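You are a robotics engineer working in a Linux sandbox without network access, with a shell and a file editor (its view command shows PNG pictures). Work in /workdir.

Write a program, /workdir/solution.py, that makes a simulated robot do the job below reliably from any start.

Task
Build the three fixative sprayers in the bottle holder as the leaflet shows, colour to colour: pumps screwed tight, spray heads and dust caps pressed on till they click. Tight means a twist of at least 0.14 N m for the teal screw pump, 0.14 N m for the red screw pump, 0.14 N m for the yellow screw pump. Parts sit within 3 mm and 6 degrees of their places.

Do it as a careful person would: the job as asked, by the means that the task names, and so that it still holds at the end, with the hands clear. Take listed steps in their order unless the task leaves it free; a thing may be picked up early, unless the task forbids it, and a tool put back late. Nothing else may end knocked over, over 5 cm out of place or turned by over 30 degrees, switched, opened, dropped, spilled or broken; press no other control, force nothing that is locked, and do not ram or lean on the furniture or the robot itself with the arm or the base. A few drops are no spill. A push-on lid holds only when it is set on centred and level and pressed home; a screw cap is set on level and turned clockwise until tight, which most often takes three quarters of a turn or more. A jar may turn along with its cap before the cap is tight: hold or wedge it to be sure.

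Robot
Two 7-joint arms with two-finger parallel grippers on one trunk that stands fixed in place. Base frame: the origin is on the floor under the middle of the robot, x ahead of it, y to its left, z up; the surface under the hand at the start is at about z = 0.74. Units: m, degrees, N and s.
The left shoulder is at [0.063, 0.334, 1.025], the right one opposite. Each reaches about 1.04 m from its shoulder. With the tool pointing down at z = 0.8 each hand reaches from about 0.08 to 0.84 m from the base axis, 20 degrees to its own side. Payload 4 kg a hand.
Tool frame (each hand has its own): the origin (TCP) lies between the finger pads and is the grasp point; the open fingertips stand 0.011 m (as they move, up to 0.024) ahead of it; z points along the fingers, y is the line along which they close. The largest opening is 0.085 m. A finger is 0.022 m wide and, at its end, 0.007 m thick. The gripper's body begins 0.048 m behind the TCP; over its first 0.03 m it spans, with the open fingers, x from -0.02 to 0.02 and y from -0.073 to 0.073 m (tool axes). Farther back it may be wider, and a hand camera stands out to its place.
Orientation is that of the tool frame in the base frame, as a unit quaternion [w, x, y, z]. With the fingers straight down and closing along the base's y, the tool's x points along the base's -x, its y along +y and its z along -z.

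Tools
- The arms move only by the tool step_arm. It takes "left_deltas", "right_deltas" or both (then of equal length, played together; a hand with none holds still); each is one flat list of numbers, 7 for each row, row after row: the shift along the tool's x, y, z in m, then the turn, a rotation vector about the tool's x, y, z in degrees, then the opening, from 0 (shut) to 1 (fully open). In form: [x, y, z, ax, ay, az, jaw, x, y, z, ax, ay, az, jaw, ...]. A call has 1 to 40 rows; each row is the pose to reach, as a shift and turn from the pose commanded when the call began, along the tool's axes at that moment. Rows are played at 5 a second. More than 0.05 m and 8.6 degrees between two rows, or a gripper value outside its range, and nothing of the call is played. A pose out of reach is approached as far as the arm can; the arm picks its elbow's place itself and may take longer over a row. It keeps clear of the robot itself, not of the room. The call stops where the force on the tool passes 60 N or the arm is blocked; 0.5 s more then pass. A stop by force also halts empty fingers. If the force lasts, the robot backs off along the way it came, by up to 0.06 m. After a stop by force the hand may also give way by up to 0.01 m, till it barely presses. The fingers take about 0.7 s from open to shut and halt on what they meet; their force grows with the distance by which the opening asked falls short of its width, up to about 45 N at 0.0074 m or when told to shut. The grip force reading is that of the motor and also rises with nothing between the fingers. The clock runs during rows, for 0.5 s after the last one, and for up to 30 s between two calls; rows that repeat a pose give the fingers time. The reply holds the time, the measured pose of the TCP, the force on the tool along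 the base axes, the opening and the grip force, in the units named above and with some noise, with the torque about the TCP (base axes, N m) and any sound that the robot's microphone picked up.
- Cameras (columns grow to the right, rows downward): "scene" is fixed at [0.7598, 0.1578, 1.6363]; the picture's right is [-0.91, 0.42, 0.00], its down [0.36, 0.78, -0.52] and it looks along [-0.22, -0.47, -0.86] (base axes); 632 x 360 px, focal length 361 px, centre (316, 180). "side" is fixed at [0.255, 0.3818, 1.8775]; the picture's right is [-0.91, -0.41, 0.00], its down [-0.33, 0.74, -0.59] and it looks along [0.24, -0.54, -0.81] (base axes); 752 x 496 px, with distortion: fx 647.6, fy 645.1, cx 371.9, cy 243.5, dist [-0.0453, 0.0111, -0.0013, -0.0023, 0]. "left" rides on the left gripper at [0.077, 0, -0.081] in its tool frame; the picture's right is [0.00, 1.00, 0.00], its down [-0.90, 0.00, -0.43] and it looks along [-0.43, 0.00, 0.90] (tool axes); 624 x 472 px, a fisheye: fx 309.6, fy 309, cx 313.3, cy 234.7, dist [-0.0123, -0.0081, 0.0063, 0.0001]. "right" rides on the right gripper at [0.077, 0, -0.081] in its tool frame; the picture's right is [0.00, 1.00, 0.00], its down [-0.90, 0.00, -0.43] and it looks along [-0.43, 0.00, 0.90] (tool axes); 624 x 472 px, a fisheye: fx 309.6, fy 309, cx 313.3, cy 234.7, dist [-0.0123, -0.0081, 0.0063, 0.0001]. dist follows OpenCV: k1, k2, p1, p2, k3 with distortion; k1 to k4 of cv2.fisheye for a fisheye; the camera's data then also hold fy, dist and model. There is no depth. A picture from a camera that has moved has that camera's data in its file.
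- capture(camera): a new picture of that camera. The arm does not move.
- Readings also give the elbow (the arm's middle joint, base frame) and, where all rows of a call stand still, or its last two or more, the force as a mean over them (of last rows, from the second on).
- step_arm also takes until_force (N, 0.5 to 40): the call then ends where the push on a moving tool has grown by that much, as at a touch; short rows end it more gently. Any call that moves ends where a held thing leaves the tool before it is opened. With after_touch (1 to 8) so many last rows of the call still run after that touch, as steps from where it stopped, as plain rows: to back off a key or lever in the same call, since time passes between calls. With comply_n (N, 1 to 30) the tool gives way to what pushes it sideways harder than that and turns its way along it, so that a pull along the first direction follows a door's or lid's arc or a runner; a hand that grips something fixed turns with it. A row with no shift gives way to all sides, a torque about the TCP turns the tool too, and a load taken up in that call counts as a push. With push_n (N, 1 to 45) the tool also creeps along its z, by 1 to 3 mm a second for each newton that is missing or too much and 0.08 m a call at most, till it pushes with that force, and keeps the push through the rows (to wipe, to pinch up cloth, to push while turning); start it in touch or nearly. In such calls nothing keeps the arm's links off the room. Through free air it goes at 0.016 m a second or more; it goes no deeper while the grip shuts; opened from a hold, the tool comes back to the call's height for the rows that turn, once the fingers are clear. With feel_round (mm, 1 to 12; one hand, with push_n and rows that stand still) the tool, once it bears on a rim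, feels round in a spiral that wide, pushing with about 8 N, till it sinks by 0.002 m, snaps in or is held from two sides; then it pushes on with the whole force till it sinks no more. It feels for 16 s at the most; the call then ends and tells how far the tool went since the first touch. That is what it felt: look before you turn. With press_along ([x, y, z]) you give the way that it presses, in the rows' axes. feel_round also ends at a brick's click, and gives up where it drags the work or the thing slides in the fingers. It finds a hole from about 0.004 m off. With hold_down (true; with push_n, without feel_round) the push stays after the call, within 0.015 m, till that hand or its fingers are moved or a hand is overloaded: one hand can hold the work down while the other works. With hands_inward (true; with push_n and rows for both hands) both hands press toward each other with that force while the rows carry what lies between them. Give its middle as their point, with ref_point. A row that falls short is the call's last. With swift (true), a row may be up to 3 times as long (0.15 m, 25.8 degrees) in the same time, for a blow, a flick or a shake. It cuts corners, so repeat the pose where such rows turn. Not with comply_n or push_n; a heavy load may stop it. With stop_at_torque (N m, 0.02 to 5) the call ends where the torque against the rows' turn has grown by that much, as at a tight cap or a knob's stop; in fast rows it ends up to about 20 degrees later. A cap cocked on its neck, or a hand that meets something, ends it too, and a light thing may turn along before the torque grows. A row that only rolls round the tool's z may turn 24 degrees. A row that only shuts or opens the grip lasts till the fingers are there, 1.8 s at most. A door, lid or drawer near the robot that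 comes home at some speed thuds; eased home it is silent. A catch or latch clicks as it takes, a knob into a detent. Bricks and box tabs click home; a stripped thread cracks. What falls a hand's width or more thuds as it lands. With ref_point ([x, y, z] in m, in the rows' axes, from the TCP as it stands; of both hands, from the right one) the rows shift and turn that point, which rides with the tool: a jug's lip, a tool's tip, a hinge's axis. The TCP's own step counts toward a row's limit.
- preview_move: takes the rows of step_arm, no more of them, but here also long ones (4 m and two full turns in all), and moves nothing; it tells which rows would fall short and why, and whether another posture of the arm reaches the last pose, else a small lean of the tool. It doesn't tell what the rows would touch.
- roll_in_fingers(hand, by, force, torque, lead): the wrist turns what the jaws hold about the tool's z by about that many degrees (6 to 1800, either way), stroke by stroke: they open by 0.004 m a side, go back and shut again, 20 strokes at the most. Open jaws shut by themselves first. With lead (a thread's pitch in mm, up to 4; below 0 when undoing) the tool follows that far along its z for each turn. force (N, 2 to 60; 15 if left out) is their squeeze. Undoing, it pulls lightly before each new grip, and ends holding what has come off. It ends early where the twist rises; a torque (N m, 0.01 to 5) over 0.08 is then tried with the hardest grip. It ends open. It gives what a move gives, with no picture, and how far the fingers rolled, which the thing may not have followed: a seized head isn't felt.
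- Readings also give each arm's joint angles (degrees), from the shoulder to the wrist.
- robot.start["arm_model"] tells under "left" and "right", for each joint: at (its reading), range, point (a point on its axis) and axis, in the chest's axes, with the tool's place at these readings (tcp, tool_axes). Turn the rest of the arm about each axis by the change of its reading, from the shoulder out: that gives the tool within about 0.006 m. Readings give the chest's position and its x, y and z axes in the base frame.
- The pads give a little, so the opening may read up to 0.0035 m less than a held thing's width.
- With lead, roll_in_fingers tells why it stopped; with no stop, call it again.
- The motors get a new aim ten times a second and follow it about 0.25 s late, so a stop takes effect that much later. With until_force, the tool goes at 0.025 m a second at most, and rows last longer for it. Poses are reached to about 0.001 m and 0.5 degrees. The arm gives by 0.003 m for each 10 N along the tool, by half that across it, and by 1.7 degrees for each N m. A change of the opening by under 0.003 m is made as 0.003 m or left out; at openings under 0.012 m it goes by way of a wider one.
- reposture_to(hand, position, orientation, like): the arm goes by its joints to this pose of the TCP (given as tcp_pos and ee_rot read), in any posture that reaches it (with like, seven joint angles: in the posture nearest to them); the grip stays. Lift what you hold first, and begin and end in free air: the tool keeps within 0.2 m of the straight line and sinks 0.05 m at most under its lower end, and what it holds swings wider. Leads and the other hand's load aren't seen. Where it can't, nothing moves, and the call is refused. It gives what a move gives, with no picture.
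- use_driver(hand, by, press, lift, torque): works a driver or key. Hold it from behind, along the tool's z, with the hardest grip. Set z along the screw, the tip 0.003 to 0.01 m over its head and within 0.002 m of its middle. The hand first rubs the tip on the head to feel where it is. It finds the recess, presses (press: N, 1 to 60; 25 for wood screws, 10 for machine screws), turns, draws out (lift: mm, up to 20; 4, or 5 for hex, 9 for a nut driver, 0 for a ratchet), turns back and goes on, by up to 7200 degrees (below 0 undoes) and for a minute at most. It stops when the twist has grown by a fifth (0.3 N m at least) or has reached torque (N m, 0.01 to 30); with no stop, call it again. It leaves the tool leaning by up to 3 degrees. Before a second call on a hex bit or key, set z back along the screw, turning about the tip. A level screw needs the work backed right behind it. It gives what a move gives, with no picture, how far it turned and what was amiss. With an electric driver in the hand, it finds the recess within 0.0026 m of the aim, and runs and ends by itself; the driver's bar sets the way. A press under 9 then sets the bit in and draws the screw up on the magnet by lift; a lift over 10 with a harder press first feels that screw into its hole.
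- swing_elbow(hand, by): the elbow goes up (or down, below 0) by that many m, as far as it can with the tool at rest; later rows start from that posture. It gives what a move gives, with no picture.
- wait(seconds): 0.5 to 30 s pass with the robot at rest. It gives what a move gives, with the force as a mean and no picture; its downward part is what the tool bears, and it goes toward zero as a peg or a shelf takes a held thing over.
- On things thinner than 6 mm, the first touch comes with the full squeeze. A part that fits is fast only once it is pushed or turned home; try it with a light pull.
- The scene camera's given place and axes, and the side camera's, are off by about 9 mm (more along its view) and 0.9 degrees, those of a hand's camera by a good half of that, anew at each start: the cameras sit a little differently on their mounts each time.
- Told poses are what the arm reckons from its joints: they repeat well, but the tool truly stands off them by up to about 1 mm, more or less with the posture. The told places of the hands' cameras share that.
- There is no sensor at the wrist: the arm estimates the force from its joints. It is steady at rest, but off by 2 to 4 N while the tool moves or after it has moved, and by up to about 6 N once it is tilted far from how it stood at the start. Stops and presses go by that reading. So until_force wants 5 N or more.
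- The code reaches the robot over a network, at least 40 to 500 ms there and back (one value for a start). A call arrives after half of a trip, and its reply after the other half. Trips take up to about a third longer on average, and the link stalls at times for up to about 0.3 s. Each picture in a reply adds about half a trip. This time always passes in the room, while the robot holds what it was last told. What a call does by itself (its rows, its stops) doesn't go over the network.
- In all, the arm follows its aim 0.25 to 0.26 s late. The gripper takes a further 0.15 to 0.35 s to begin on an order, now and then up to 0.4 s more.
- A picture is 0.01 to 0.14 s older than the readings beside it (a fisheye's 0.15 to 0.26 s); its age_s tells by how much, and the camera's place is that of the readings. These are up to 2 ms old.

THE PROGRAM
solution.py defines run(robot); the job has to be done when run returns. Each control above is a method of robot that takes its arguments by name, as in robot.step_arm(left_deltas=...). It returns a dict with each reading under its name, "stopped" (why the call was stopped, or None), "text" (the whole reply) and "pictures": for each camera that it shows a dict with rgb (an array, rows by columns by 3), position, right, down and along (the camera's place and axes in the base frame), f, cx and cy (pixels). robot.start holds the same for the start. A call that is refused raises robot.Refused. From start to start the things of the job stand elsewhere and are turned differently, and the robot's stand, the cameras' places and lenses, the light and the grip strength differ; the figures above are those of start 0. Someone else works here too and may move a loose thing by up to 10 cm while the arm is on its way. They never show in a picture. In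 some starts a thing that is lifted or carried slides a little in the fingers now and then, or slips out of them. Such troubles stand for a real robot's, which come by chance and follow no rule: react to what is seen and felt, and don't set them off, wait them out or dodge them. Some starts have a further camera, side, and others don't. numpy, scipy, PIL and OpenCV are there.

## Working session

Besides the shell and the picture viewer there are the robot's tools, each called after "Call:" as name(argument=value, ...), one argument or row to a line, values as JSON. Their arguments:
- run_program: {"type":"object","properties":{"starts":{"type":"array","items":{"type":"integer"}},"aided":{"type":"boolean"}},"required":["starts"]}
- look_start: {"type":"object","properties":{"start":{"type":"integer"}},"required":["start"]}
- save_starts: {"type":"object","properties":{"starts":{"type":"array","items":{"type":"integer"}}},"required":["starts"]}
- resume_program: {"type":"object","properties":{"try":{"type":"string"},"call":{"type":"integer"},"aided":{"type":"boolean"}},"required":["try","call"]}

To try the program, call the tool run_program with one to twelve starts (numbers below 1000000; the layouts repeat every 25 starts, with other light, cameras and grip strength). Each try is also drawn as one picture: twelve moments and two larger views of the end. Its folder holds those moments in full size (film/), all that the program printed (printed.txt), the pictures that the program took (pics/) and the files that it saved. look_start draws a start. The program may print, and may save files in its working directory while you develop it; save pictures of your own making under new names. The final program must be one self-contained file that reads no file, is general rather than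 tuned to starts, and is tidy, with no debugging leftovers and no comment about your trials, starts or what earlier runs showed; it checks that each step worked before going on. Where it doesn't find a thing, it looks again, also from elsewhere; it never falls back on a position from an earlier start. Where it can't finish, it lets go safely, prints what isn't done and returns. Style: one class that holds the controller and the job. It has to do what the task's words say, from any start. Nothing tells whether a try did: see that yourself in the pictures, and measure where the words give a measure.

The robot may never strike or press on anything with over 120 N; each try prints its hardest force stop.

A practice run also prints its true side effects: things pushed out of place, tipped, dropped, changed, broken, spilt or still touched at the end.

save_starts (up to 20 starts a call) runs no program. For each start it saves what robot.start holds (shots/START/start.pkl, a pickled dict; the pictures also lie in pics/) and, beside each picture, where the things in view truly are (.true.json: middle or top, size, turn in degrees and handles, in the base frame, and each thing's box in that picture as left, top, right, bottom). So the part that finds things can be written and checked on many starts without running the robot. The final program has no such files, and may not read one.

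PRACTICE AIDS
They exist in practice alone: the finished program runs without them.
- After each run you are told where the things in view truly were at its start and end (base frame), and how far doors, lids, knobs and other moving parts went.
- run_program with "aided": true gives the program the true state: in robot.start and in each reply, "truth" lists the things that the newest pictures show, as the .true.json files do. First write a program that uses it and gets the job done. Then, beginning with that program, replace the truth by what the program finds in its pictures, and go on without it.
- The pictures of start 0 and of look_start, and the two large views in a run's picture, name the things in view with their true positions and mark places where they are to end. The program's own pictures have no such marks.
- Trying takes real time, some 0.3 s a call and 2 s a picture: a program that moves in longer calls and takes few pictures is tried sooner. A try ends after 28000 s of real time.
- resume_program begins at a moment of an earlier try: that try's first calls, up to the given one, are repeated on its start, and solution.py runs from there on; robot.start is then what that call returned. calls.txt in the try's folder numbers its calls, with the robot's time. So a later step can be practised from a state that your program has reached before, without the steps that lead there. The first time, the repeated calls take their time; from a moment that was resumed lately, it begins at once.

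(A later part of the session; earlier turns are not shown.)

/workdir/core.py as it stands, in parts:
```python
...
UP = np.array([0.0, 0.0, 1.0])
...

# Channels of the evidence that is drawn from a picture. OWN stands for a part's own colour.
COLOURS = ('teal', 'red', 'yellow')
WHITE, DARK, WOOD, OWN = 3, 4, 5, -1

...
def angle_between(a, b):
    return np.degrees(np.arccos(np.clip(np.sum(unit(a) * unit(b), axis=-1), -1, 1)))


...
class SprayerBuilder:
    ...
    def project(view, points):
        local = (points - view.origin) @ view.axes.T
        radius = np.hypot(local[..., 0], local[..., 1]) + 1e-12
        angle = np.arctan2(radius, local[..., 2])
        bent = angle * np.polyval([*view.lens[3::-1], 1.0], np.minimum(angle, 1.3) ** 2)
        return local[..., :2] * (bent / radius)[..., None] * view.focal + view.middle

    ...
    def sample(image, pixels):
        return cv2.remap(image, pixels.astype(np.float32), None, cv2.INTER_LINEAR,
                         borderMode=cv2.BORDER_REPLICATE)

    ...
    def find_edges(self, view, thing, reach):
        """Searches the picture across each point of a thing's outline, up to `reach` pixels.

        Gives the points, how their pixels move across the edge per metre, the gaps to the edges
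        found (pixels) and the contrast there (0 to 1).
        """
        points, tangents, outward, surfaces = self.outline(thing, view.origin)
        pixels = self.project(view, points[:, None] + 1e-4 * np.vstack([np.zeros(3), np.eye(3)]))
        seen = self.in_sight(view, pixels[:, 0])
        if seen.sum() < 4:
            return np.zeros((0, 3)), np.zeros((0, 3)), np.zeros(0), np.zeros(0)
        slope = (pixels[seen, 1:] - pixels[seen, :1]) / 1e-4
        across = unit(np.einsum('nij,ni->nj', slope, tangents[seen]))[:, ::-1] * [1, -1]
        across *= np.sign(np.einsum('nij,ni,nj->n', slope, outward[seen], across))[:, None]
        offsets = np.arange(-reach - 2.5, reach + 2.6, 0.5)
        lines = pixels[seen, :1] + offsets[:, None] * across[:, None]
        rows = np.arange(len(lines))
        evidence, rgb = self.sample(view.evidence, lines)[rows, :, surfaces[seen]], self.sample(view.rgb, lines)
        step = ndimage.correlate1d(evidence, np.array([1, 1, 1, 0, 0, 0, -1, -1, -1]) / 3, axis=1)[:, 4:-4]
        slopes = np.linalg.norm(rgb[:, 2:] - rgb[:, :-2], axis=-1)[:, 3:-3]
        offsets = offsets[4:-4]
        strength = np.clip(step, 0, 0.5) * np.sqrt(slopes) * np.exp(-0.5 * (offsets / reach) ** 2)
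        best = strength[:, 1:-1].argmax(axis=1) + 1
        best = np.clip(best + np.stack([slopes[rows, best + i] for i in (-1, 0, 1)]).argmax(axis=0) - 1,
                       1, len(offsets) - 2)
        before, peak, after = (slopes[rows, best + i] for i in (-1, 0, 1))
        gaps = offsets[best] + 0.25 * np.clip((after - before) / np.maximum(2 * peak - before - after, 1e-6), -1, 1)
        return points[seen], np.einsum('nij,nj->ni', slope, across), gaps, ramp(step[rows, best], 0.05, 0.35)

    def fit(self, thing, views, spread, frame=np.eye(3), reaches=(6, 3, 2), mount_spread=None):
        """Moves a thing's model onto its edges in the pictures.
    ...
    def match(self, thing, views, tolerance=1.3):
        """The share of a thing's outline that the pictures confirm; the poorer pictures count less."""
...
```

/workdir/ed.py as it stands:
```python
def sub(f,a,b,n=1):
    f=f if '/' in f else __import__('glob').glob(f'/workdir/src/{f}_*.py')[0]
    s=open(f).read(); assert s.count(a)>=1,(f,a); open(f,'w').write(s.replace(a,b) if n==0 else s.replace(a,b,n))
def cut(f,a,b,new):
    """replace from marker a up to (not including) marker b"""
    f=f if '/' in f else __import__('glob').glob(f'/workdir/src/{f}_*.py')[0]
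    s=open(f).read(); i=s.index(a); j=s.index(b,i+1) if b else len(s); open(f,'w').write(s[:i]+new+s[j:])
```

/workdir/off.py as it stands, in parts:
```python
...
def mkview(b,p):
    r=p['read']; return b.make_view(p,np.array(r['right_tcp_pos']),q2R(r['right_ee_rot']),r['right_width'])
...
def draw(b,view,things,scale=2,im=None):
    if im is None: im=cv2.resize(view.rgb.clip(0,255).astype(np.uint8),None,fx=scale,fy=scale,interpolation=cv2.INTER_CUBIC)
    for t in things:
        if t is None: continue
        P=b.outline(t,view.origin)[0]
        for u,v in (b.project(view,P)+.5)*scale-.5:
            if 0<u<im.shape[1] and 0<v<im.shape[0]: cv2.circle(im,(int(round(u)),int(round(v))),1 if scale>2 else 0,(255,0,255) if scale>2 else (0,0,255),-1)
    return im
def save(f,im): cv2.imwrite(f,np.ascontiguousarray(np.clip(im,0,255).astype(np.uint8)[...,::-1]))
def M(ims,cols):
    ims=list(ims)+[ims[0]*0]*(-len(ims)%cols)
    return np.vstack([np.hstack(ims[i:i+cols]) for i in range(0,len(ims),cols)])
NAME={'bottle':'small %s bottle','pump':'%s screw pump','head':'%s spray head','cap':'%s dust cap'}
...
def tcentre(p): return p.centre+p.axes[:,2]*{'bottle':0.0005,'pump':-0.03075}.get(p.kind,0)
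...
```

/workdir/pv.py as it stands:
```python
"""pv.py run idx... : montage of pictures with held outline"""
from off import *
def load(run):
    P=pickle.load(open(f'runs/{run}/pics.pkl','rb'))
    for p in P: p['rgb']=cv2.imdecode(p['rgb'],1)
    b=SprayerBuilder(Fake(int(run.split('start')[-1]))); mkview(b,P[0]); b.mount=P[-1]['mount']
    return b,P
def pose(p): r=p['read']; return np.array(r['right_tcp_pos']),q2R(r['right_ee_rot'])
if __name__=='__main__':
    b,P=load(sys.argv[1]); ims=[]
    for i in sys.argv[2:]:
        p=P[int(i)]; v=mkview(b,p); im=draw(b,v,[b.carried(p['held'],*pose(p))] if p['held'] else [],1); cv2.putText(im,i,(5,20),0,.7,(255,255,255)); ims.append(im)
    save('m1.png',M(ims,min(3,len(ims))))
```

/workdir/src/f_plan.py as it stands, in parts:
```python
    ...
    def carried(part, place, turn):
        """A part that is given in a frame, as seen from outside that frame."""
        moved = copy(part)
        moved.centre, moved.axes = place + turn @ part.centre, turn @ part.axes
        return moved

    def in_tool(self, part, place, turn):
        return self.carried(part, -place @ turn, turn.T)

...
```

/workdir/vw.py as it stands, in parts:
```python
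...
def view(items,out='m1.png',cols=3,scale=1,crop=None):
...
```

```bash
cd /workdir && awk '/>insert/{c++} c>=4' runs/020_start5/dev.txt | cut -c1-230 | head -150
```

```text
  >insert
    #89 step 25  177.3 [0.5898, -0.195, 0.9737] F [-0.2, 1.0, 0.9] Tz -0.35 w 0.0289 q [51, 43, 8, 101, 74, 70, 39]  
    #90 PIC 24
    EXPECT [0.0002 0.     0.0173] [-0.94   0.    -0.341] pump0 [ 0.6012 -0.2064  0.9675] ax [ 0. -0.  1.] m 0.92 | err [-0.9  0.7  0.8] tilt 0/3
    >measure_hold .
    <measure_hold (np.float64(0.004682713123364396), np.float64(3.165596535877266)) [-0.0019  0.0001  0.0215] [-0.925  0.038 -0.377] pump0 [ 0.6046 -0.2097  0.9681] ax [0.   0.05 1.  ] m 0.27 | err [ 2.5 -4.3  1.4] tilt 3/3
    >see_sprayer . bottle 0
    <see_sprayer bottle0 [ 0.6    -0.2062  0.8022] ax [-0.  0.  1.] m 0.92 | err [ 0.  -1.2 -1.3] tilt 0/0 socket off [-0.  -0.2  0. ] b[ 600 -205  804]t0
    #91 step 2  178.4 [0.5899, -0.1946, 0.9625] F [-0.1, 0.0, 0.2] Tz -0.05 w 0.0289 q [51, 44, 8, 102, 74, 70, 38]  
    #92 step 23 {'until_force': 6} 183.3 [0.5902, -0.1943, 0.8681] F [-1.3, 0.2, 1.3] Tz -0.18 w 0.0289 q [52, 56, 8, 101, 77, 67, 25] stopped in row 22 (right hand): the force on the tool changed by as much as 
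    #93 step 4  185.3 [0.5901, -0.1942, 0.868] F [-0.9, 0.0, 0.1] Tz -0.17 w 0.0473 q [52, 56, 8, 101, 77, 67, 25]  
    #94 step 7  187.3 [0.5503, -0.1541, 0.8887] F [-1.0, 1.6, 0.2] Tz -0.28 w 0.0473 q [57, 53, 6, 101, 71, 72, 28]  
    #95 PIC 25
    >see_sprayer . pump 0 0.006
    <see_sprayer pump0 [ 0.5999 -0.2063  0.8025] ax [0. 0. 1.] m 0.57 | err [  0.9  -2.3 -57.3] tilt 0/0 socket off [-0.1 -0.2  0.3] b[ 599 -204  804]t0 p[ 599 -204  829]t0
  <insert True 
  >screw 0
    #96 step 18  192.0 [0.6002, -0.2062, 0.9258] F [-1.6, 0.4, -0.7] Tz -0.04 w 0.0313 q [-3, 42, -30, 72, 21, 71, 129]  
    #97 step 7 {'until_force': 8} 193.9 [0.6, -0.2065, 0.8992] F [-1.6, 0.5, -0.5] Tz -0.13 w 0.0313 q [-3, 44, -30, 75, 22, 66, 128]  
    #98 step 3 {'until_force': 8} 195.1 [0.6002, -0.2061, 0.8927] F [-0.8, -0.7, -1.1] Tz -0.18 w 0.0313 q [-3, 44, -29, 75, 22, 66, 128]  
    #99 step 4  196.9 [0.6002, -0.2061, 0.8928] F [-0.7, -0.6, -1.2] Tz -0.18 w 0.0197 q [-3, 44, -29, 75, 22, 66, 128]  
    >bear_down 12
      #100 step 2  197.8 [0.6004, -0.2059, 0.8928] F [-1.0, -0.5, 2.2] Tz -0.18 w 0.0197 q [-2, 44, -29, 75, 22, 66, 128]  
      #101 step 2  198.8 [0.6005, -0.2057, 0.8928] F [-1.5, -0.6, 3.9] Tz -0.19 w 0.0197 q [-2, 44, -29, 75, 22, 66, 128]  
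      #102 step 2  199.8 [0.6004, -0.206, 0.8928] F [-1.4, -0.2, 6.4] Tz -0.2 w 0.0197 q [-2, 44, -29, 75, 22, 66, 128]  
      #103 step 2  200.7 [0.6004, -0.206, 0.8928] F [-1.6, 0.0, 7.8] Tz -0.2 w 0.0197 q [-2, 44, -29, 75, 22, 66, 128]  
      #104 step 2  201.7 [0.6005, -0.206, 0.8928] F [-1.9, -0.1, 9.3] Tz -0.2 w 0.0197 q [-2, 44, -29, 75, 22, 66, 128]  
      #105 step 2  202.6 [0.6005, -0.206, 0.8928] F [-1.9, 0.0, 9.3] Tz -0.2 w 0.0197 q [-2, 44, -29, 76, 22, 66, 128]  
      #106 step 2  203.6 [0.6005, -0.2061, 0.8927] F [-0.6, 0.2, 10.7] Tz -0.15 w 0.0197 q [-3, 44, -30, 75, 22, 66, 128]  
    <bear_down [-0.0018 -0.001  -0.0078] 
    #107 step 6 {'push_n': 12} 207.9 [0.5995, -0.2058, 0.8918] F [-2.2, 0.0, 10.1] Tz -0.3 w 0.0197 q [16, 41, 6, 76, -5, 63, 4]  
    #108 step 6 {'push_n': 12} 212.2 [0.6004, -0.2055, 0.891] F [-0.6, 1.5, 10.8] Tz -0.03 w 0.0197 q [34, 45, 41, 77, -30, 69, -122]  
    #109 step 4  213.5 [0.6012, -0.2059, 0.8909] F [-0.4, -0.4, 2.0] Tz -0.08 w 0.0197 q [34, 46, 41, 76, -30, 70, -122]  
    #110 step 4  215.3 [0.6009, -0.2063, 0.8907] F [-0.2, -1.4, -0.5] Tz -0.08 w 0.0313 q [34, 46, 41, 76, -30, 70, -122]  
    #111 step 2  216.3 [0.5998, -0.206, 0.8948] F [-1.6, 0.5, -0.5] Tz -0.11 w 0.0313 q [34, 45, 41, 76, -30, 70, -122]  
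    #112 step 25  221.8 [0.5999, -0.2062, 0.8957] F [-1.5, -0.4, -1.3] Tz -0.14 w 0.0313 q [13, 40, 1, 76, -1, 64, 14]  
    #113 step 21  226.6 [0.6004, -0.2059, 0.8953] F [-1.2, 0.3, 0.1] Tz -0.13 w 0.0313 q [-4, 44, -31, 76, 23, 66, 127]  
    #114 step 2 {'until_force': 8} 227.6 [0.5997, -0.2058, 0.8901] F [-0.7, 0.5, -0.8] Tz -0.11 w 0.0313 q [-3, 45, -31, 76, 23, 66, 127]  
    #115 step 4  229.3 [0.5997, -0.2059, 0.8904] F [-0.6, 0.5, -0.7] Tz -0.11 w 0.0197 q [-3, 45, -31, 75, 23, 66, 127]  
    >bear_down 12
      #116 step 2  230.3 [0.5998, -0.2057, 0.8903] F [-0.7, 0.6, 1.6] Tz -0.11 w 0.0197 q [-3, 45, -31, 75, 23, 66, 127]  
      #117 step 2  231.3 [0.5999, -0.2055, 0.8903] F [-1.2, 0.6, 5.0] Tz -0.12 w 0.0197 q [-3, 45, -31, 75, 23, 66, 127]  
      #118 step 2  232.2 [0.6, -0.2057, 0.8903] F [-1.9, 1.0, 6.6] Tz -0.13 w 0.0197 q [-3, 45, -31, 75, 23, 66, 127]  
      #119 step 2  233.2 [0.5998, -0.2057, 0.8903] F [-1.3, 0.9, 8.5] Tz -0.11 w 0.0197 q [-3, 45, -31, 76, 23, 66, 127]  
      #120 step 2  234.2 [0.5998, -0.2056, 0.8903] F [-1.4, 1.0, 10.0] Tz -0.11 w 0.0197 q [-3, 45, -31, 76, 23, 66, 127]  
    <bear_down [-0.0008 -0.0013 -0.007 ] 
    #121 step 6 {'push_n': 12} 238.4 [0.6004, -0.206, 0.8892] F [-2.9, 0.2, 11.8] Tz -0.16 w 0.0197 q [15, 41, 5, 76, -4, 63, 3]  
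    #122 step 6 {'push_n': 12} 242.7 [0.6006, -0.2057, 0.8883] F [-3.2, 2.3, 11.9] Tz -0.19 w 0.0197 q [34, 45, 40, 78, -30, 68, -122]  
    #123 step 4  244.1 [0.6002, -0.2058, 0.8883] F [-0.6, 1.2, 0.9] Tz -0.18 w 0.0197 q [34, 45, 40, 78, -30, 68, -122]  
    #124 step 4  245.8 [0.6002, -0.2057, 0.8872] F [-0.7, 0.6, -0.5] Tz -0.16 w 0.0313 q [34, 45, 40, 77, -29, 69, -122]  
    #125 step 2  246.8 [0.6, -0.2057, 0.8931] F [0.4, 0.6, -1.9] Tz -0.17 w 0.0313 q [34, 45, 40, 77, -29, 69, -122]  
    #126 step 25  252.4 [0.5999, -0.206, 0.8931] F [-1.4, 1.4, 0.9] Tz 0.08 w 0.0313 q [13, 41, 0, 76, 0, 64, 14]  
    #127 step 21  257.1 [0.5996, -0.2065, 0.8942] F [-1.5, 0.5, -1.2] Tz -0.3 w 0.0313 q [-4, 44, -32, 76, 24, 66, 127]  
    #128 step 3 {'until_force': 8} 258.3 [0.6007, -0.2056, 0.8881] F [-1.4, -0.3, -0.3] Tz -0.04 w 0.0313 q [-3, 45, -31, 76, 24, 66, 126]  
    #129 step 4  260.1 [0.6006, -0.2056, 0.8881] F [-1.5, -0.4, -0.3] Tz -0.03 w 0.0197 q [-3, 45, -31, 76, 24, 66, 127]  
    >bear_down 12
      #130 step 2  261.0 [0.6007, -0.2056, 0.8881] F [-2.2, -0.7, 3.0] Tz -0.03 w 0.0197 q [-3, 45, -31, 76, 24, 66, 126]  
      #131 step 2  262.0 [0.6008, -0.2055, 0.8881] F [-2.7, -0.8, 4.6] Tz -0.03 w 0.0197 q [-3, 45, -31, 76, 24, 66, 126]  
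      #132 step 2  263.0 [0.6006, -0.2056, 0.8881] F [-1.8, -0.4, 7.3] Tz -0.02 w 0.0197 q [-3, 45, -31, 76, 24, 65, 126]  
      #133 step 2  263.9 [0.6006, -0.2056, 0.8881] F [-1.9, -0.5, 8.9] Tz -0.03 w 0.0197 q [-3, 45, -31, 76, 24, 65, 126]  
      #134 step 2  264.9 [0.6009, -0.2055, 0.8881] F [-2.7, 0.2, 10.5] Tz 0.03 w 0.0197 q [-3, 45, -31, 76, 24, 66, 127]  
    <bear_down [-0.0006 -0.0002 -0.007 ] 
    #135 step 6 {'push_n': 12} 269.2 [0.6017, -0.2055, 0.8876] F [-3.6, -0.5, 11.4] Tz -0.1 w 0.0197 q [15, 41, 4, 76, -3, 63, 3]  
    #136 step 6 {'push_n': 12} 273.5 [0.6014, -0.2046, 0.8867] F [-3.8, 1.4, 12.7] Tz -0.27 w 0.0197 q [34, 45, 40, 78, -29, 68, -122]  
    #137 step 4  274.8 [0.6014, -0.2048, 0.8868] F [-1.3, 0.9, 2.0] Tz -0.34 w 0.0197 q [34, 45, 40, 78, -29, 68, -122]  
    #138 step 4  276.6 [0.6008, -0.206, 0.8846] F [0.1, -0.3, -0.9] Tz -0.31 w 0.0313 q [34, 46, 40, 77, -29, 68, -123]  
    #139 step 2  277.6 [0.6002, -0.2056, 0.8926] F [-0.7, -1.4, 0.0] Tz -0.19 w 0.0313 q [34, 45, 40, 77, -29, 69, -123]  
    #140 step 25  283.1 [0.6001, -0.2054, 0.8921] F [-1.3, 0.6, -0.5] Tz -0.32 w 0.0313 q [12, 41, 0, 76, 0, 64, 14]  
    #141 step 21  287.9 [0.6003, -0.2065, 0.8917] F [-1.9, 0.0, 0.3] Tz -0.1 w 0.0313 q [-4, 45, -32, 76, 24, 66, 127]  
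    #142 step 2 {'until_force': 8} 288.9 [0.5999, -0.2063, 0.8872] F [-1.8, 0.7, 0.8] Tz -0.16 w 0.0313 q [-4, 45, -32, 76, 24, 66, 127]  
    #143 step 4  290.8 [0.5999, -0.2064, 0.8873] F [-1.8, 0.7, 0.9] Tz -0.16 w 0.0197 q [-4, 45, -32, 76, 24, 66, 127]  
    >bear_down 40
      #144 step 2  291.8 [0.6, -0.2062, 0.8873] F [-1.9, 0.8, 3.2] Tz -0.16 w 0.0197 q [-4, 45, -32, 76, 24, 66, 127]  
      #145 step 2  292.7 [0.6002, -0.2059, 0.8872] F [-2.3, 0.7, 6.4] Tz -0.17 w 0.0197 q [-4, 45, -32, 75, 24, 66, 127]  
      #146 step 2  293.7 [0.5999, -0.2063, 0.8873] F [-1.7, 1.2, 7.3] Tz -0.15 w 0.0197 q [-4, 45, -32, 76, 24, 66, 127]  
      #147 step 2  294.7 [0.6001, -0.2061, 0.8872] F [-1.9, 1.1, 10.3] Tz -0.17 w 0.0197 q [-4, 45, -32, 76, 24, 66, 127]  
      #148 step 2  295.6 [0.6001, -0.2058, 0.8872] F [-2.6, 1.3, 13.0] Tz -0.19 w 0.0197 q [-4, 45, -32, 76, 24, 66, 127]  
      #149 step 2  296.6 [0.6001, -0.206, 0.8871] F [-1.8, 1.1, 13.8] Tz -0.18 w 0.0197 q [-4, 45, -32, 76, 24, 66, 127]  
      #150 step 2  297.6 [0.6002, -0.2061, 0.8871] F [-2.7, 1.8, 17.0] Tz -0.18 w 0.0197 q [-4, 45, -32, 76, 24, 66, 127]  
      #151 step 2  298.5 [0.6004, -0.206, 0.8871] F [-3.3, 1.0, 18.9] Tz -0.13 w 0.0197 q [-4, 46, -32, 75, 24, 66, 127]  
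      #152 step 2  299.5 [0.6003, -0.2059, 0.8871] F [-2.7, 0.7, 21.5] Tz -0.25 w 0.0197 q [-4, 45, -32, 76, 24, 66, 127]  
      #153 step 2  300.4 [0.6003, -0.206, 0.8871] F [-1.2, 1.8, 22.4] Tz -0.18 w 0.0197 q [-4, 45, -32, 76, 24, 66, 127]  
      #154 step 2  301.4 [0.6004, -0.2059, 0.887] F [-1.0, 2.1, 26.1] Tz -0.22 w 0.0197 q [-4, 46, -32, 75, 24, 67, 127]  
      #155 step 2  302.4 [0.6003, -0.206, 0.887] F [0.1, 3.3, 27.3] Tz -0.22 w 0.0197 q [-4, 46, -32, 75, 24, 66, 127]  
      #156 step 2  303.3 [0.6002, -0.2061, 0.8868] F [-1.7, 3.4, 30.6] Tz -0.14 w 0.0197 q [-4, 45, -32, 76, 24, 66, 127]  
      #157 step 2  304.3 [0.6003, -0.2059, 0.8861] F [0.1, 3.1, 31.1] Tz -0.17 w 0.0197 q [-4, 45, -32, 76, 25, 66, 126]  
      #158 step 2  305.3 [0.6003, -0.2062, 0.8858] F [-1.6, 2.9, 31.5] Tz -0.07 w 0.0197 q [-4, 46, -32, 76, 24, 66, 127]  
      #159 step 2  306.2 [0.6004, -0.2061, 0.8857] F [-0.5, 3.0, 34.2] Tz -0.02 w 0.0197 q [-4, 46, -32, 75, 24, 66, 127]  
      #160 step 2  307.2 [0.6003, -0.2061, 0.8856] F [-0.9, 3.0, 35.6] Tz 0.13 w 0.0197 q [-4, 46, -32, 76, 24, 66, 127]  
      #161 step 2  308.2 [0.6003, -0.2061, 0.8856] F [0.2, 2.9, 38.7] Tz 0.01 w 0.0197 q [-4, 46, -32, 76, 24, 66, 127]  
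      #162 step 2  309.1 [0.6003, -0.2062, 0.8856] F [0.1, 2.9, 38.6] Tz 0.02 w 0.0197 q [-4, 46, -32, 76, 24, 66, 127]  
      #163 step 2  310.1 [0.6003, -0.2062, 0.8856] F [-0.3, 2.7, 40.3] Tz 0.02 w 0.0197 q [-4, 46, -32, 76, 24, 66, 127]  
    <bear_down [-0.0067 -0.0069 -0.0284] 
    #164 step 16 {'push_n': 40, 'stop_at_torque': 0.4} 314.2 [0.5999, -0.2061, 0.8852] F [-0.5, 5.4, 40.2] Tz 0.25 w 0.0197 q [8, 42, -8, 76, 6, 62, 45]  
    #165 step 4  315.8 [0.6006, -0.2053, 0.8858] F [0.0, 0.2, 1.1] Tz -0.07 w 0.0192 q [9, 43, -8, 74, 6, 66, 44]  
    #166 step 4  317.4 [0.6004, -0.2052, 0.8848] F [-1.9, -0.5, 0.6] Tz -0.02 w 0.0313 q [9, 43, -8, 74, 6, 66, 44]  
    #167 step 4  318.7 [0.6005, -0.206, 0.9369] F [-1.5, 1.2, 0.5] Tz -0.23 w 0.0313 q [9, 40, -8, 69, 6, 73, 44]  
    #168 PIC 26
    >see_sprayer . pump 0
    <see_sprayer pump0 [ 0.5992 -0.2052  0.8022] ax [ 0. -0.  1.] m 0.66 | err [  0.2  -0.2 -51.6] tilt 0/0 socket off [-0.9  0.8 -0. ] b[ 599 -205  804]t0 p[ 599 -205  823]t0
  <screw True 
<fit_part True 
>fit_part ('pump', 1)
  >plan pump1 [ 0.4672 -0.2778  0.7529] ax [-0.32  0.95  0.02] m 0.93 | err [ 0.  -0.9 -0.7] tilt 89/88
  <plan pose [ 0.4649 -0.271   0.7692] z [ 0.13 -0.38 -0.91] x [ 0.29 -0.87  0.41] w 0.029 open 0.047 gap 0.026 True 
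  >take
    #169 step 23  324.6 [0.4568, -0.2483, 0.8241] F [-1.2, 0.3, 0.8] Tz 0.01 w 0.0473 q [57, 40, 41, 114, -1, 36, -93]  
    #170 PIC 27
    >confirm pump1 [ 0.4672 -0.2778  0.7529] ax [-0.32  0.95  0.02] m 0.93 | err [ 0.  -0.9 -0.7] tilt 89/88 .
    <confirm pump1 [ 0.4677 -0.278   0.7529] ax [-0.32  0.95  0.02] m 0.89 | err [ 0.4 -1.2 -0.8] tilt 89/88 
    #171 step 12 {'until_force': 8} 327.7 [0.4642, -0.2687, 0.7752] F [-0.7, -1.5, 1.0] Tz -0.15 w 0.0473 q [51, 45, 37, 115, -4, 28, -91]  
    #172 step 3 {'until_force': 8} 328.9 [0.4651, -0.271, 0.7694] F [-0.9, 1.2, 0.6] Tz -0.16 w 0.0473 q [50, 46, 36, 116, -4, 27, -90]  
    #173 step 4  330.8 [0.4652, -0.2708, 0.7695] F [-1.5, 0.2, 1.1] Tz -0.08 w 0.0289 q [50, 46, 36, 115, -4, 27, -91]  
    #174 step 4  332.2 [0.4651, -0.2709, 0.7754] F [-0.5, 0.3, 0.2] Tz -0.26 w 0.0289 q [51, 45, 37, 115, -4, 28, -91]  
    #175 step 8  334.4 [0.4652, -0.2704, 0.8558] F [-1.3, -0.3, -1.0] Tz -0.1 w 0.0289 q [55, 36, 43, 113, 0, 40, -90]  
  <take True 
  >insert
    #176 step 25  340.0 [0.6006, -0.3067, 0.9753] F [-2.6, 3.7, -0.6] Tz -0.54 w 0.0289 q [-18, 53, 16, 70, -64, 103, -45]  
    #177 PIC 28
    EXPECT [0.0004 0.     0.0182] [-0.907  0.    -0.421] pump1 [ 0.6006 -0.2904  0.9672] ax [-0.  0.  1.] m 0.89 | err [-0.4 -0.5 -1.6] tilt 0/3
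    >measure_hold .
    <measure_hold (np.float64(0.0014250347041229185), np.float64(2.0572345728247647)) [-0.0009 -0.0007  0.0184] [-0.892  0.    -0.453] pump1 [ 0.6012 -0.2896  0.9682] ax [-0.   -0.03  1.  ] m 0.57 | err [ 0.3  1.3 -0.5] tilt 2/3
    >see_sprayer . bottle 1
    <see_sprayer bottle1 [ 0.6003 -0.2919  0.8022] ax [ 0. -0.  1.] m 0.88 | err [ 0.3 -1.9 -1.3] tilt 0/0 socket off [ 0.5 -0.9 -0. ] b[ 600 -290  804]t0
    #178 step 2  341.1 [0.6006, -0.3078, 0.964] F [-2.1, 3.8, -0.5] Tz -0.39 w 0.0289 q [-18, 54, 16, 71, -64, 102, -44]  
    #179 step 23 {'until_force': 6} 346.0 [0.601, -0.3073, 0.8731] F [-2.7, 3.6, -0.5] Tz -0.55 w 0.0289 q [-18, 62, 15, 72, -64, 97, -36] stopped in row 22 (right hand): the force on the tool changed by as much as 
    #180 step 7  347.9 [0.6009, -0.3076, 0.9758] F [-1.1, 2.8, -1.7] Tz -0.16 w 0.0289 q [-19, 54, 14, 70, -63, 103, -46]  
  <insert False 
  >put_down
    #181 step 27  353.9 [0.5792, -0.1196, 0.9459] F [-1.2, 0.9, -0.4] Tz -0.25 w 0.0289 q [2, 42, -5, 72, -30, 74, 77]  
    #182 step 12  356.9 [0.5738, -0.067, 0.8192] F [-0.9, 0.4, -0.5] Tz -0.15 w 0.0289 q [8, 54, -12, 72, -17, 62, 111]  
    #183 step 12 {'until_force': 6} 359.9 [0.5738, -0.0673, 0.7677] F [-0.9, 0.8, 0.0] Tz -0.15 w 0.0289 q [8, 58, -12, 73, -17, 57, 113]  
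    #184 step 4  361.8 [0.5735, -0.0673, 0.7667] F [-1.9, 1.5, -0.5] Tz -0.28 w 0.0473 q [8, 58, -12, 73, -17, 56, 113]  
    #185 step 7  363.8 [0.5853, -0.0899, 0.8213] F [-1.3, 1.1, -2.1] Tz -0.06 w 0.0473 q [7, 54, -11, 70, -17, 64, 113]  
  <put_down None 
<fit_part False 
>fit_part ('pump', 1)
  >plan pump1 [ 0.57   -0.06    0.7532] ax [ 0.47 -0.88  0.  ] m 0.00 | err [-1.4  0.2  0.2] tilt 90/88
  <plan pose [ 0.5735 -0.0666  0.7693] z [-0.2   0.37 -0.91] x [-0.42  0.8   0.42] w 0.029 open 0.047 gap 0.018 True 
  >take
    #186 step 4  365.3 [0.5859, -0.0884, 0.8237] F [-0.7, 1.3, -1.5] Tz -0.03 w 0.0473 q [7, 54, -11, 70, -17, 64, 113]  
    #187 PIC 29
    >confirm pump1 [ 0.57   -0.06    0.7532] ax [ 0.47 -0.88  0.  ] m 0.00 | err [-1.4  0.2  0.2] tilt 90/88 .
    <confirm pump1 [ 0.5712 -0.0621  0.7531] ax [ 0.47 -0.88  0.03] m 0.94 | err [-0.2 -2.  -0.7] tilt 88/88 
    #188 step 12 {'until_force': 8} 368.4 [0.5758, -0.0707, 0.7762] F [-1.0, 0.7, 0.8] Tz -0.03 w 0.0473 q [9, 57, -11, 73, -17, 57, 112]  
    #189 step 3 {'until_force': 8} 369.6 [0.5743, -0.0685, 0.7691] F [-1.0, 1.2, -1.4] Tz -0.14 w 0.0473 q [10, 58, -11, 73, -17, 57, 112]  
    #190 step 4  371.5 [0.5743, -0.0686, 0.7691] F [-0.9, 1.2, -1.4] Tz -0.14 w 0.0289 q [10, 58, -11, 73, -17, 57, 112]  
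    #191 step 4  372.9 [0.574, -0.0686, 0.7754] F [-2.0, 1.3, -0.3] Tz -0.14 w 0.0289 q [9, 57, -11, 73, -16, 57, 112]  
    #192 step 8  375.1 [0.5741, -0.069, 0.8554] F [-1.5, 1.6, -1.2] Tz -0.2 w 0.0289 q [9, 50, -11, 70, -16, 66, 108]  
  <take True 
```

```bash
cd /workdir && cat > tpump.py <<'EOF'
from pv import *
ims=[]
for run,idx in (('020_start5',(24,28,30)),('020_start0',(24,26,30)),('020_start2',(23,)),('020_start8',(24,))):
    b,P=load(run)
    for i in idx:
        p=P[i]; v=mkview(b,p); im=draw(b,v,[b.carried(p['held'],*pose(p))],2)
        im=im[200:944,400:860]; im=cv2.resize(im,None,fx=.8,fy=.8,interpolation=cv2.INTER_AREA); cv2.putText(im,f'{run} {i}',(5,20),0,.6,(255,255,255)); ims.append(im)
save('m1.png',M(ims,4))
EOF
python3 tpump.py
```

```text
(no output)
```

View /workdir/m1.png

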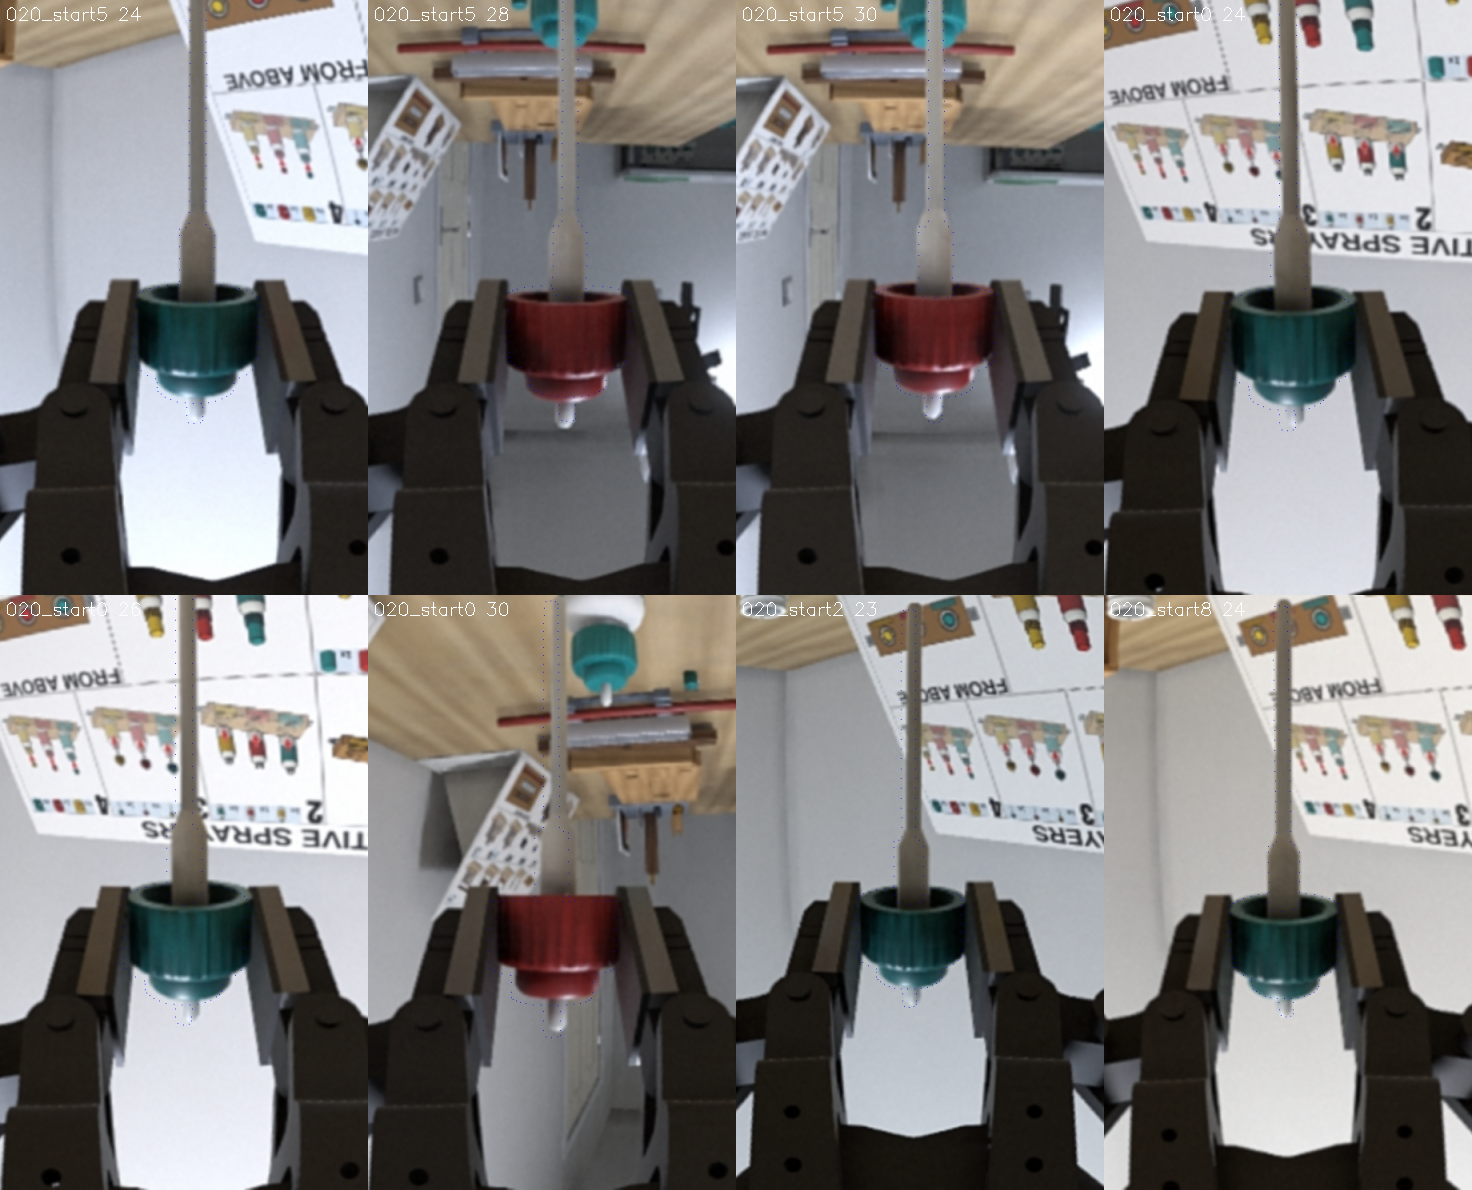

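```bash
cd /workdir && cat > e1.py <<'EOF'
from ed import *
# colour-agnostic edges
sub('a',"# Channels of the evidence that is drawn from a picture. OWN stands for a part's own colour.\nCOLOURS = ('teal', 'red', 'yellow')\nWHITE, DARK, WOOD, OWN = 3, 4, 5, -1",
"# Channels of the evidence that is drawn from a picture. OWN stands for a part's own colour,\n# PALE for white plastic that may look brighter or darker than what lies behind it.\nCOLOURS = ('teal', 'red', 'yellow')\nWHITE, DARK, WOOD, OWN, PALE = 3, 4, 5, -1, -2")
sub('c',"""        step = ndimage.correlate1d(evidence, np.array([1, 1, 1, 0, 0, 0, -1, -1, -1]) / 3, axis=1)[:, 4:-4]
""","""        step, change = (ndimage.correlate1d(values, np.array([1, 1, 1, 0, 0, 0, -1, -1, -1]) / 3, axis=1)[:, 4:-4]
                        for values in (evidence, np.log(rgb + 8)))
        step = np.where(surfaces[seen, None] == PALE, np.linalg.norm(change, axis=-1), step)
""")
EOF
python3 e1.py && cat > thold.py <<'EOF'
from pv import *
ims=[]
def pale(p):
    q=copy(p); q.profile=[(a,b_,r,PALE if s==WHITE else s) for a,b_,r,s in p.profile]; return q
for run,idx in (('020_start5',(24,28,30)),('020_start0',(24,26,30)),('020_start2',(23,)),('020_start8',(24,))):
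    b,P=load(run)
    for i in idx:
        p=P[i]; v=mkview(b,p); v.free=v.lit; place,turn=pose(p)
        s=pale(b.carried(p['held'],place,turn)); th=[t for t in p['truth'] if t['name']==NAME['pump']%COLOURS[s.colour]][0]
        e0=(tcentre(s)-th['centre'])*1000
        b.fit(s,[v],(0.002,0.002,0.002,0.3,5,0.3),turn,reaches=(10,6,3,2))
        h=b.in_tool(s,place,turn)
        print(run,i,'m %.2f'%s.match,'d',((h.centre-p['held'].centre)*1000).round(1),'ang',(h.axes[:,2]-p['held'].axes[:,2]).round(3),'err0',(e0@turn).round(1),'err',((tcentre(s)-th['centre'])@turn*1000).round(1),'tilt %.1f'%angle_between(s.axes[:,2],UP),th['tilt'],th.get('size'))
        im=draw(b,v,[s],3)[150:1100,780:1100]; cv2.putText(im,f'{run} {i}',(5,20),0,.6,(255,255,255)); ims.append(cv2.resize(im,None,fx=.75,fy=.75,interpolation=cv2.INTER_AREA))
save('m1.png',M(ims,8)); print(th)
EOF
python3 thold.py
```

```text
020_start5 24 m 0.78 d [0.1 0.4 2.2] ang [ 0.009  0.005 -0.025] err0 [-0.3 -0.1 -1.3] err [-0.5  0.1  1.7] tilt 1.3 3 [0.029, 0.029, 0.112]
020_start5 28 m 0.70 d [-0.8 -0.8 -0.3] ang [-0.022  0.003  0.052] err0 [1.6 0.4 0.2] err [ 1.5 -0.5 -1.7] tilt 3.5 3 [0.029, 0.029, 0.112]
020_start5 30 m 0.73 d [-0.2 -0.3  2.1] ang [-0.019  0.002  0.044] err0 [ 0.6 -0.  -0.7] err [ 1.  -0.4  0. ] tilt 2.9 0 [0.029, 0.029, 0.112]
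020_start0 24 m 0.76 d [1.8 1.2 0.3] ang [-0.009  0.018  0.027] err0 [-2.6  0.7  0.5] err [-0.5  1.3 -0. ] tilt 2.1 1 [0.029, 0.029, 0.112]
020_start0 26 m 0.80 d [1.4 1.4 0.4] ang [-0.01   0.007  0.031] err0 [-2.4  0.   0.7] err [-0.7  1.2  0.1] tilt 1.8 1 [0.029, 0.029, 0.112]
020_start0 30 m 0.70 d [0.1 1.6 2.2] ang [-0.005 -0.006  0.008] err0 [-1.2 -1.  -0.6] err [-1.   0.7  1.4] tilt 0.6 1 [0.029, 0.029, 0.112]
020_start2 23 m 0.82 d [0.8 1.2 0.4] ang [-0.009 -0.004  0.026] err0 [-0.9 -0.5 -0.6] err [ 0.2  0.8 -0.9] tilt 1.7 1 [0.029, 0.029, 0.112]
020_start8 24 m 0.82 d [-0.5 -0.2  0.4] ang [-0.02  -0.012  0.061] err0 [-0.1 -0.5  0.2] err [-0.  -0.4 -1.2] tilt 3.8 1 [0.029, 0.029, 0.112]
{'name': 'teal screw pump', 'centre': [0.599, -0.255, 0.936], 'size': [0.029, 0.029, 0.112], 'yaw': 91.0, 'tilt': 1, 'foot_top_z': [0.879, 0.992]}
```

View /workdir/m1.png

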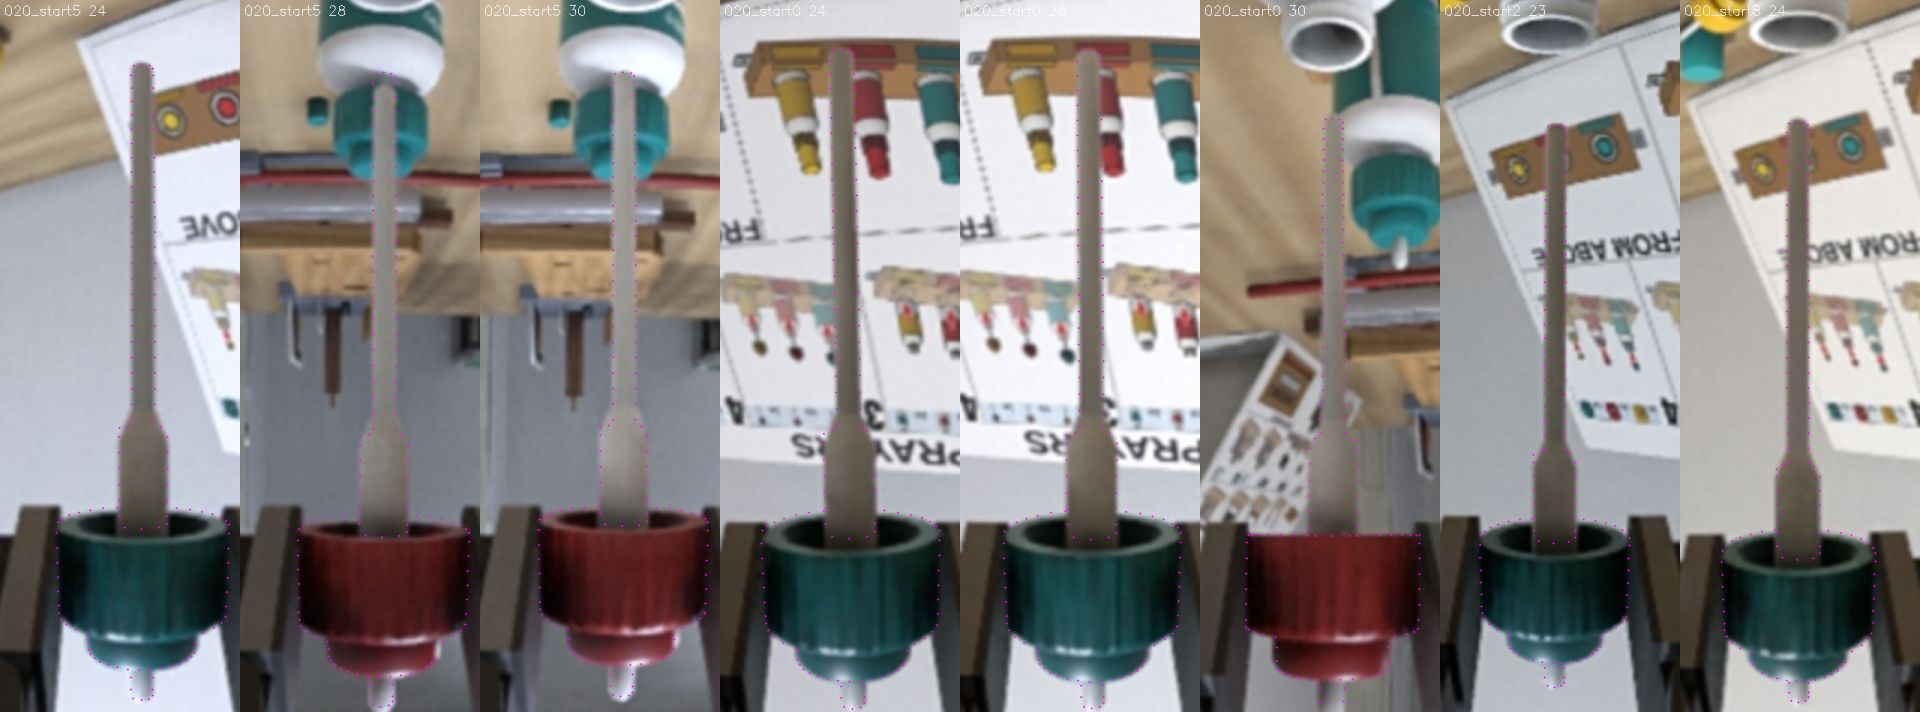

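```bash
cd /workdir && cat > thold.py <<'EOF'
from pv import *
ims=[]
def pale(p):
    q=copy(p); q.profile=[(a,b_,r,PALE if s==WHITE else s) for a,b_,r,s in p.profile]; return q
def aim(self,pump,view,pivot):
    swings=np.arange(-20,20.1,0.25)
    turns=Rotation.from_rotvec(swings[:,None]*pivot,degrees=True).as_matrix()
    tips=pump.centre+pump.profile[0][0]*turns@pump.axes[:,2]
    pixels=self.project(view,tips+np.array([0,-0.0032,0.0032])[:,None,None]*pivot)
    order=np.argsort(np.linalg.norm(pixels[0]-self.project(view,pump.centre),axis=1))
    middle,*sides=self.sample(np.log(view.rgb+8),pixels[:,order])
    not_tube=np.linalg.norm(middle-np.median(middle[:40],axis=0),axis=1)
    not_behind=np.linalg.norm(middle-np.array([*sides,np.mean(sides,axis=0)]),axis=-1).min(axis=0)
    cost=np.cumsum(np.minimum(not_tube,0.4)-np.minimum(not_behind,0.4))+0.05*np.abs(swings[order])
    k=order[cost.argmin()]
    pump.axes=turns[k]@pump.axes
    return swings[k],np.abs(np.diff(pixels[0,:,1]))[[0,80,-1]]*4
for run,idx in (('020_start5',(24,28,30)),('020_start0',(24,26,30)),('020_start2',(23,)),('020_start8',(24,))):
    b,P=load(run)
    for i in idx:
        p=P[i]; v=mkview(b,p); v.free=v.lit; place,turn=pose(p)
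        s=pale(b.carried(p['held'],place,turn)); th=[t for t in p['truth'] if t['name']==NAME['pump']%COLOURS[s.colour]][0]
        e0=(tcentre(s)-th['centre'])*1000
        b.fit(s,[v],(0.002,0.002,0.0003,0.3,0.1,0.3),turn,reaches=(10,6,3,2))
        sw=aim(b,s,v,turn[:,1])
        h=b.in_tool(s,place,turn)
        print(run,i,'m %.2f'%b.match(s,[v]),sw,'d',((h.centre-p['held'].centre)*1000).round(1),'err0',(e0@turn).round(1),'err',((tcentre(s)-th['centre'])@turn*1000).round(1),'tilt %.1f'%angle_between(s.axes[:,2],UP),th['tilt'])
        im=draw(b,v,[s],3)[150:1100,780:1100]; cv2.putText(im,f'{run} {i}',(5,20),0,.6,(255,255,255)); ims.append(cv2.resize(im,None,fx=.75,fy=.75,interpolation=cv2.INTER_AREA))
save('m1.png',M(ims,8))
EOF
python3 thold.py
```

```text
020_start5 24 m 0.72 (np.float64(-3.5), array([1.927, 1.565, 0.787])) d [2.3 0.3 0.1] err0 [-0.3 -0.1 -1.3] err [ 1.3 -0.   0.6] tilt 3.2 3
020_start5 28 m 0.69 (np.float64(1.5), array([1.896, 1.552, 0.844])) d [-1.2 -0.7  0.1] err0 [1.6 0.4 0.2] err [ 0.7 -0.4 -0.5] tilt 1.8 3
020_start5 30 m 0.69 (np.float64(1.0), array([1.947, 1.631, 0.984])) d [ 1.6 -0.5  0.2] err0 [ 0.6 -0.  -0.7] err [ 2.4 -0.5 -1. ] tilt 1.2 0
020_start0 24 m 0.73 (np.float64(2.5), array([1.942, 1.586, 0.816])) d [ 2.2  1.2 -0. ] err0 [-2.6  0.7  0.5] err [ 0.   1.3 -0.8] tilt 2.8 1
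020_start0 26 m 0.75 (np.float64(2.75), array([1.925, 1.56 , 0.769])) d [1.6 1.3 0.1] err0 [-2.4  0.   0.7] err [-0.3  1.2 -0.6] tilt 2.7 1
020_start0 30 m 0.51 (np.float64(5.25), array([2.092, 1.872, 1.444])) d [1.7 1.5 0.3] err0 [-1.2 -1.  -0.6] err [ 1.9  0.7 -2.7] tilt 5.2 1
020_start2 23 m 0.80 (np.float64(2.25), array([1.544, 1.045, 0.038])) d [1.1 1.2 0. ] err0 [-0.9 -0.5 -0.6] err [ 0.6  0.8 -1.7] tilt 2.4 1
020_start8 24 m 0.79 (np.float64(4.25), array([1.579, 1.076, 0.036])) d [ 0.1 -0.2  0.1] err0 [-0.1 -0.5  0.2] err [ 0.6 -0.4 -1.9] tilt 4.4 1
```

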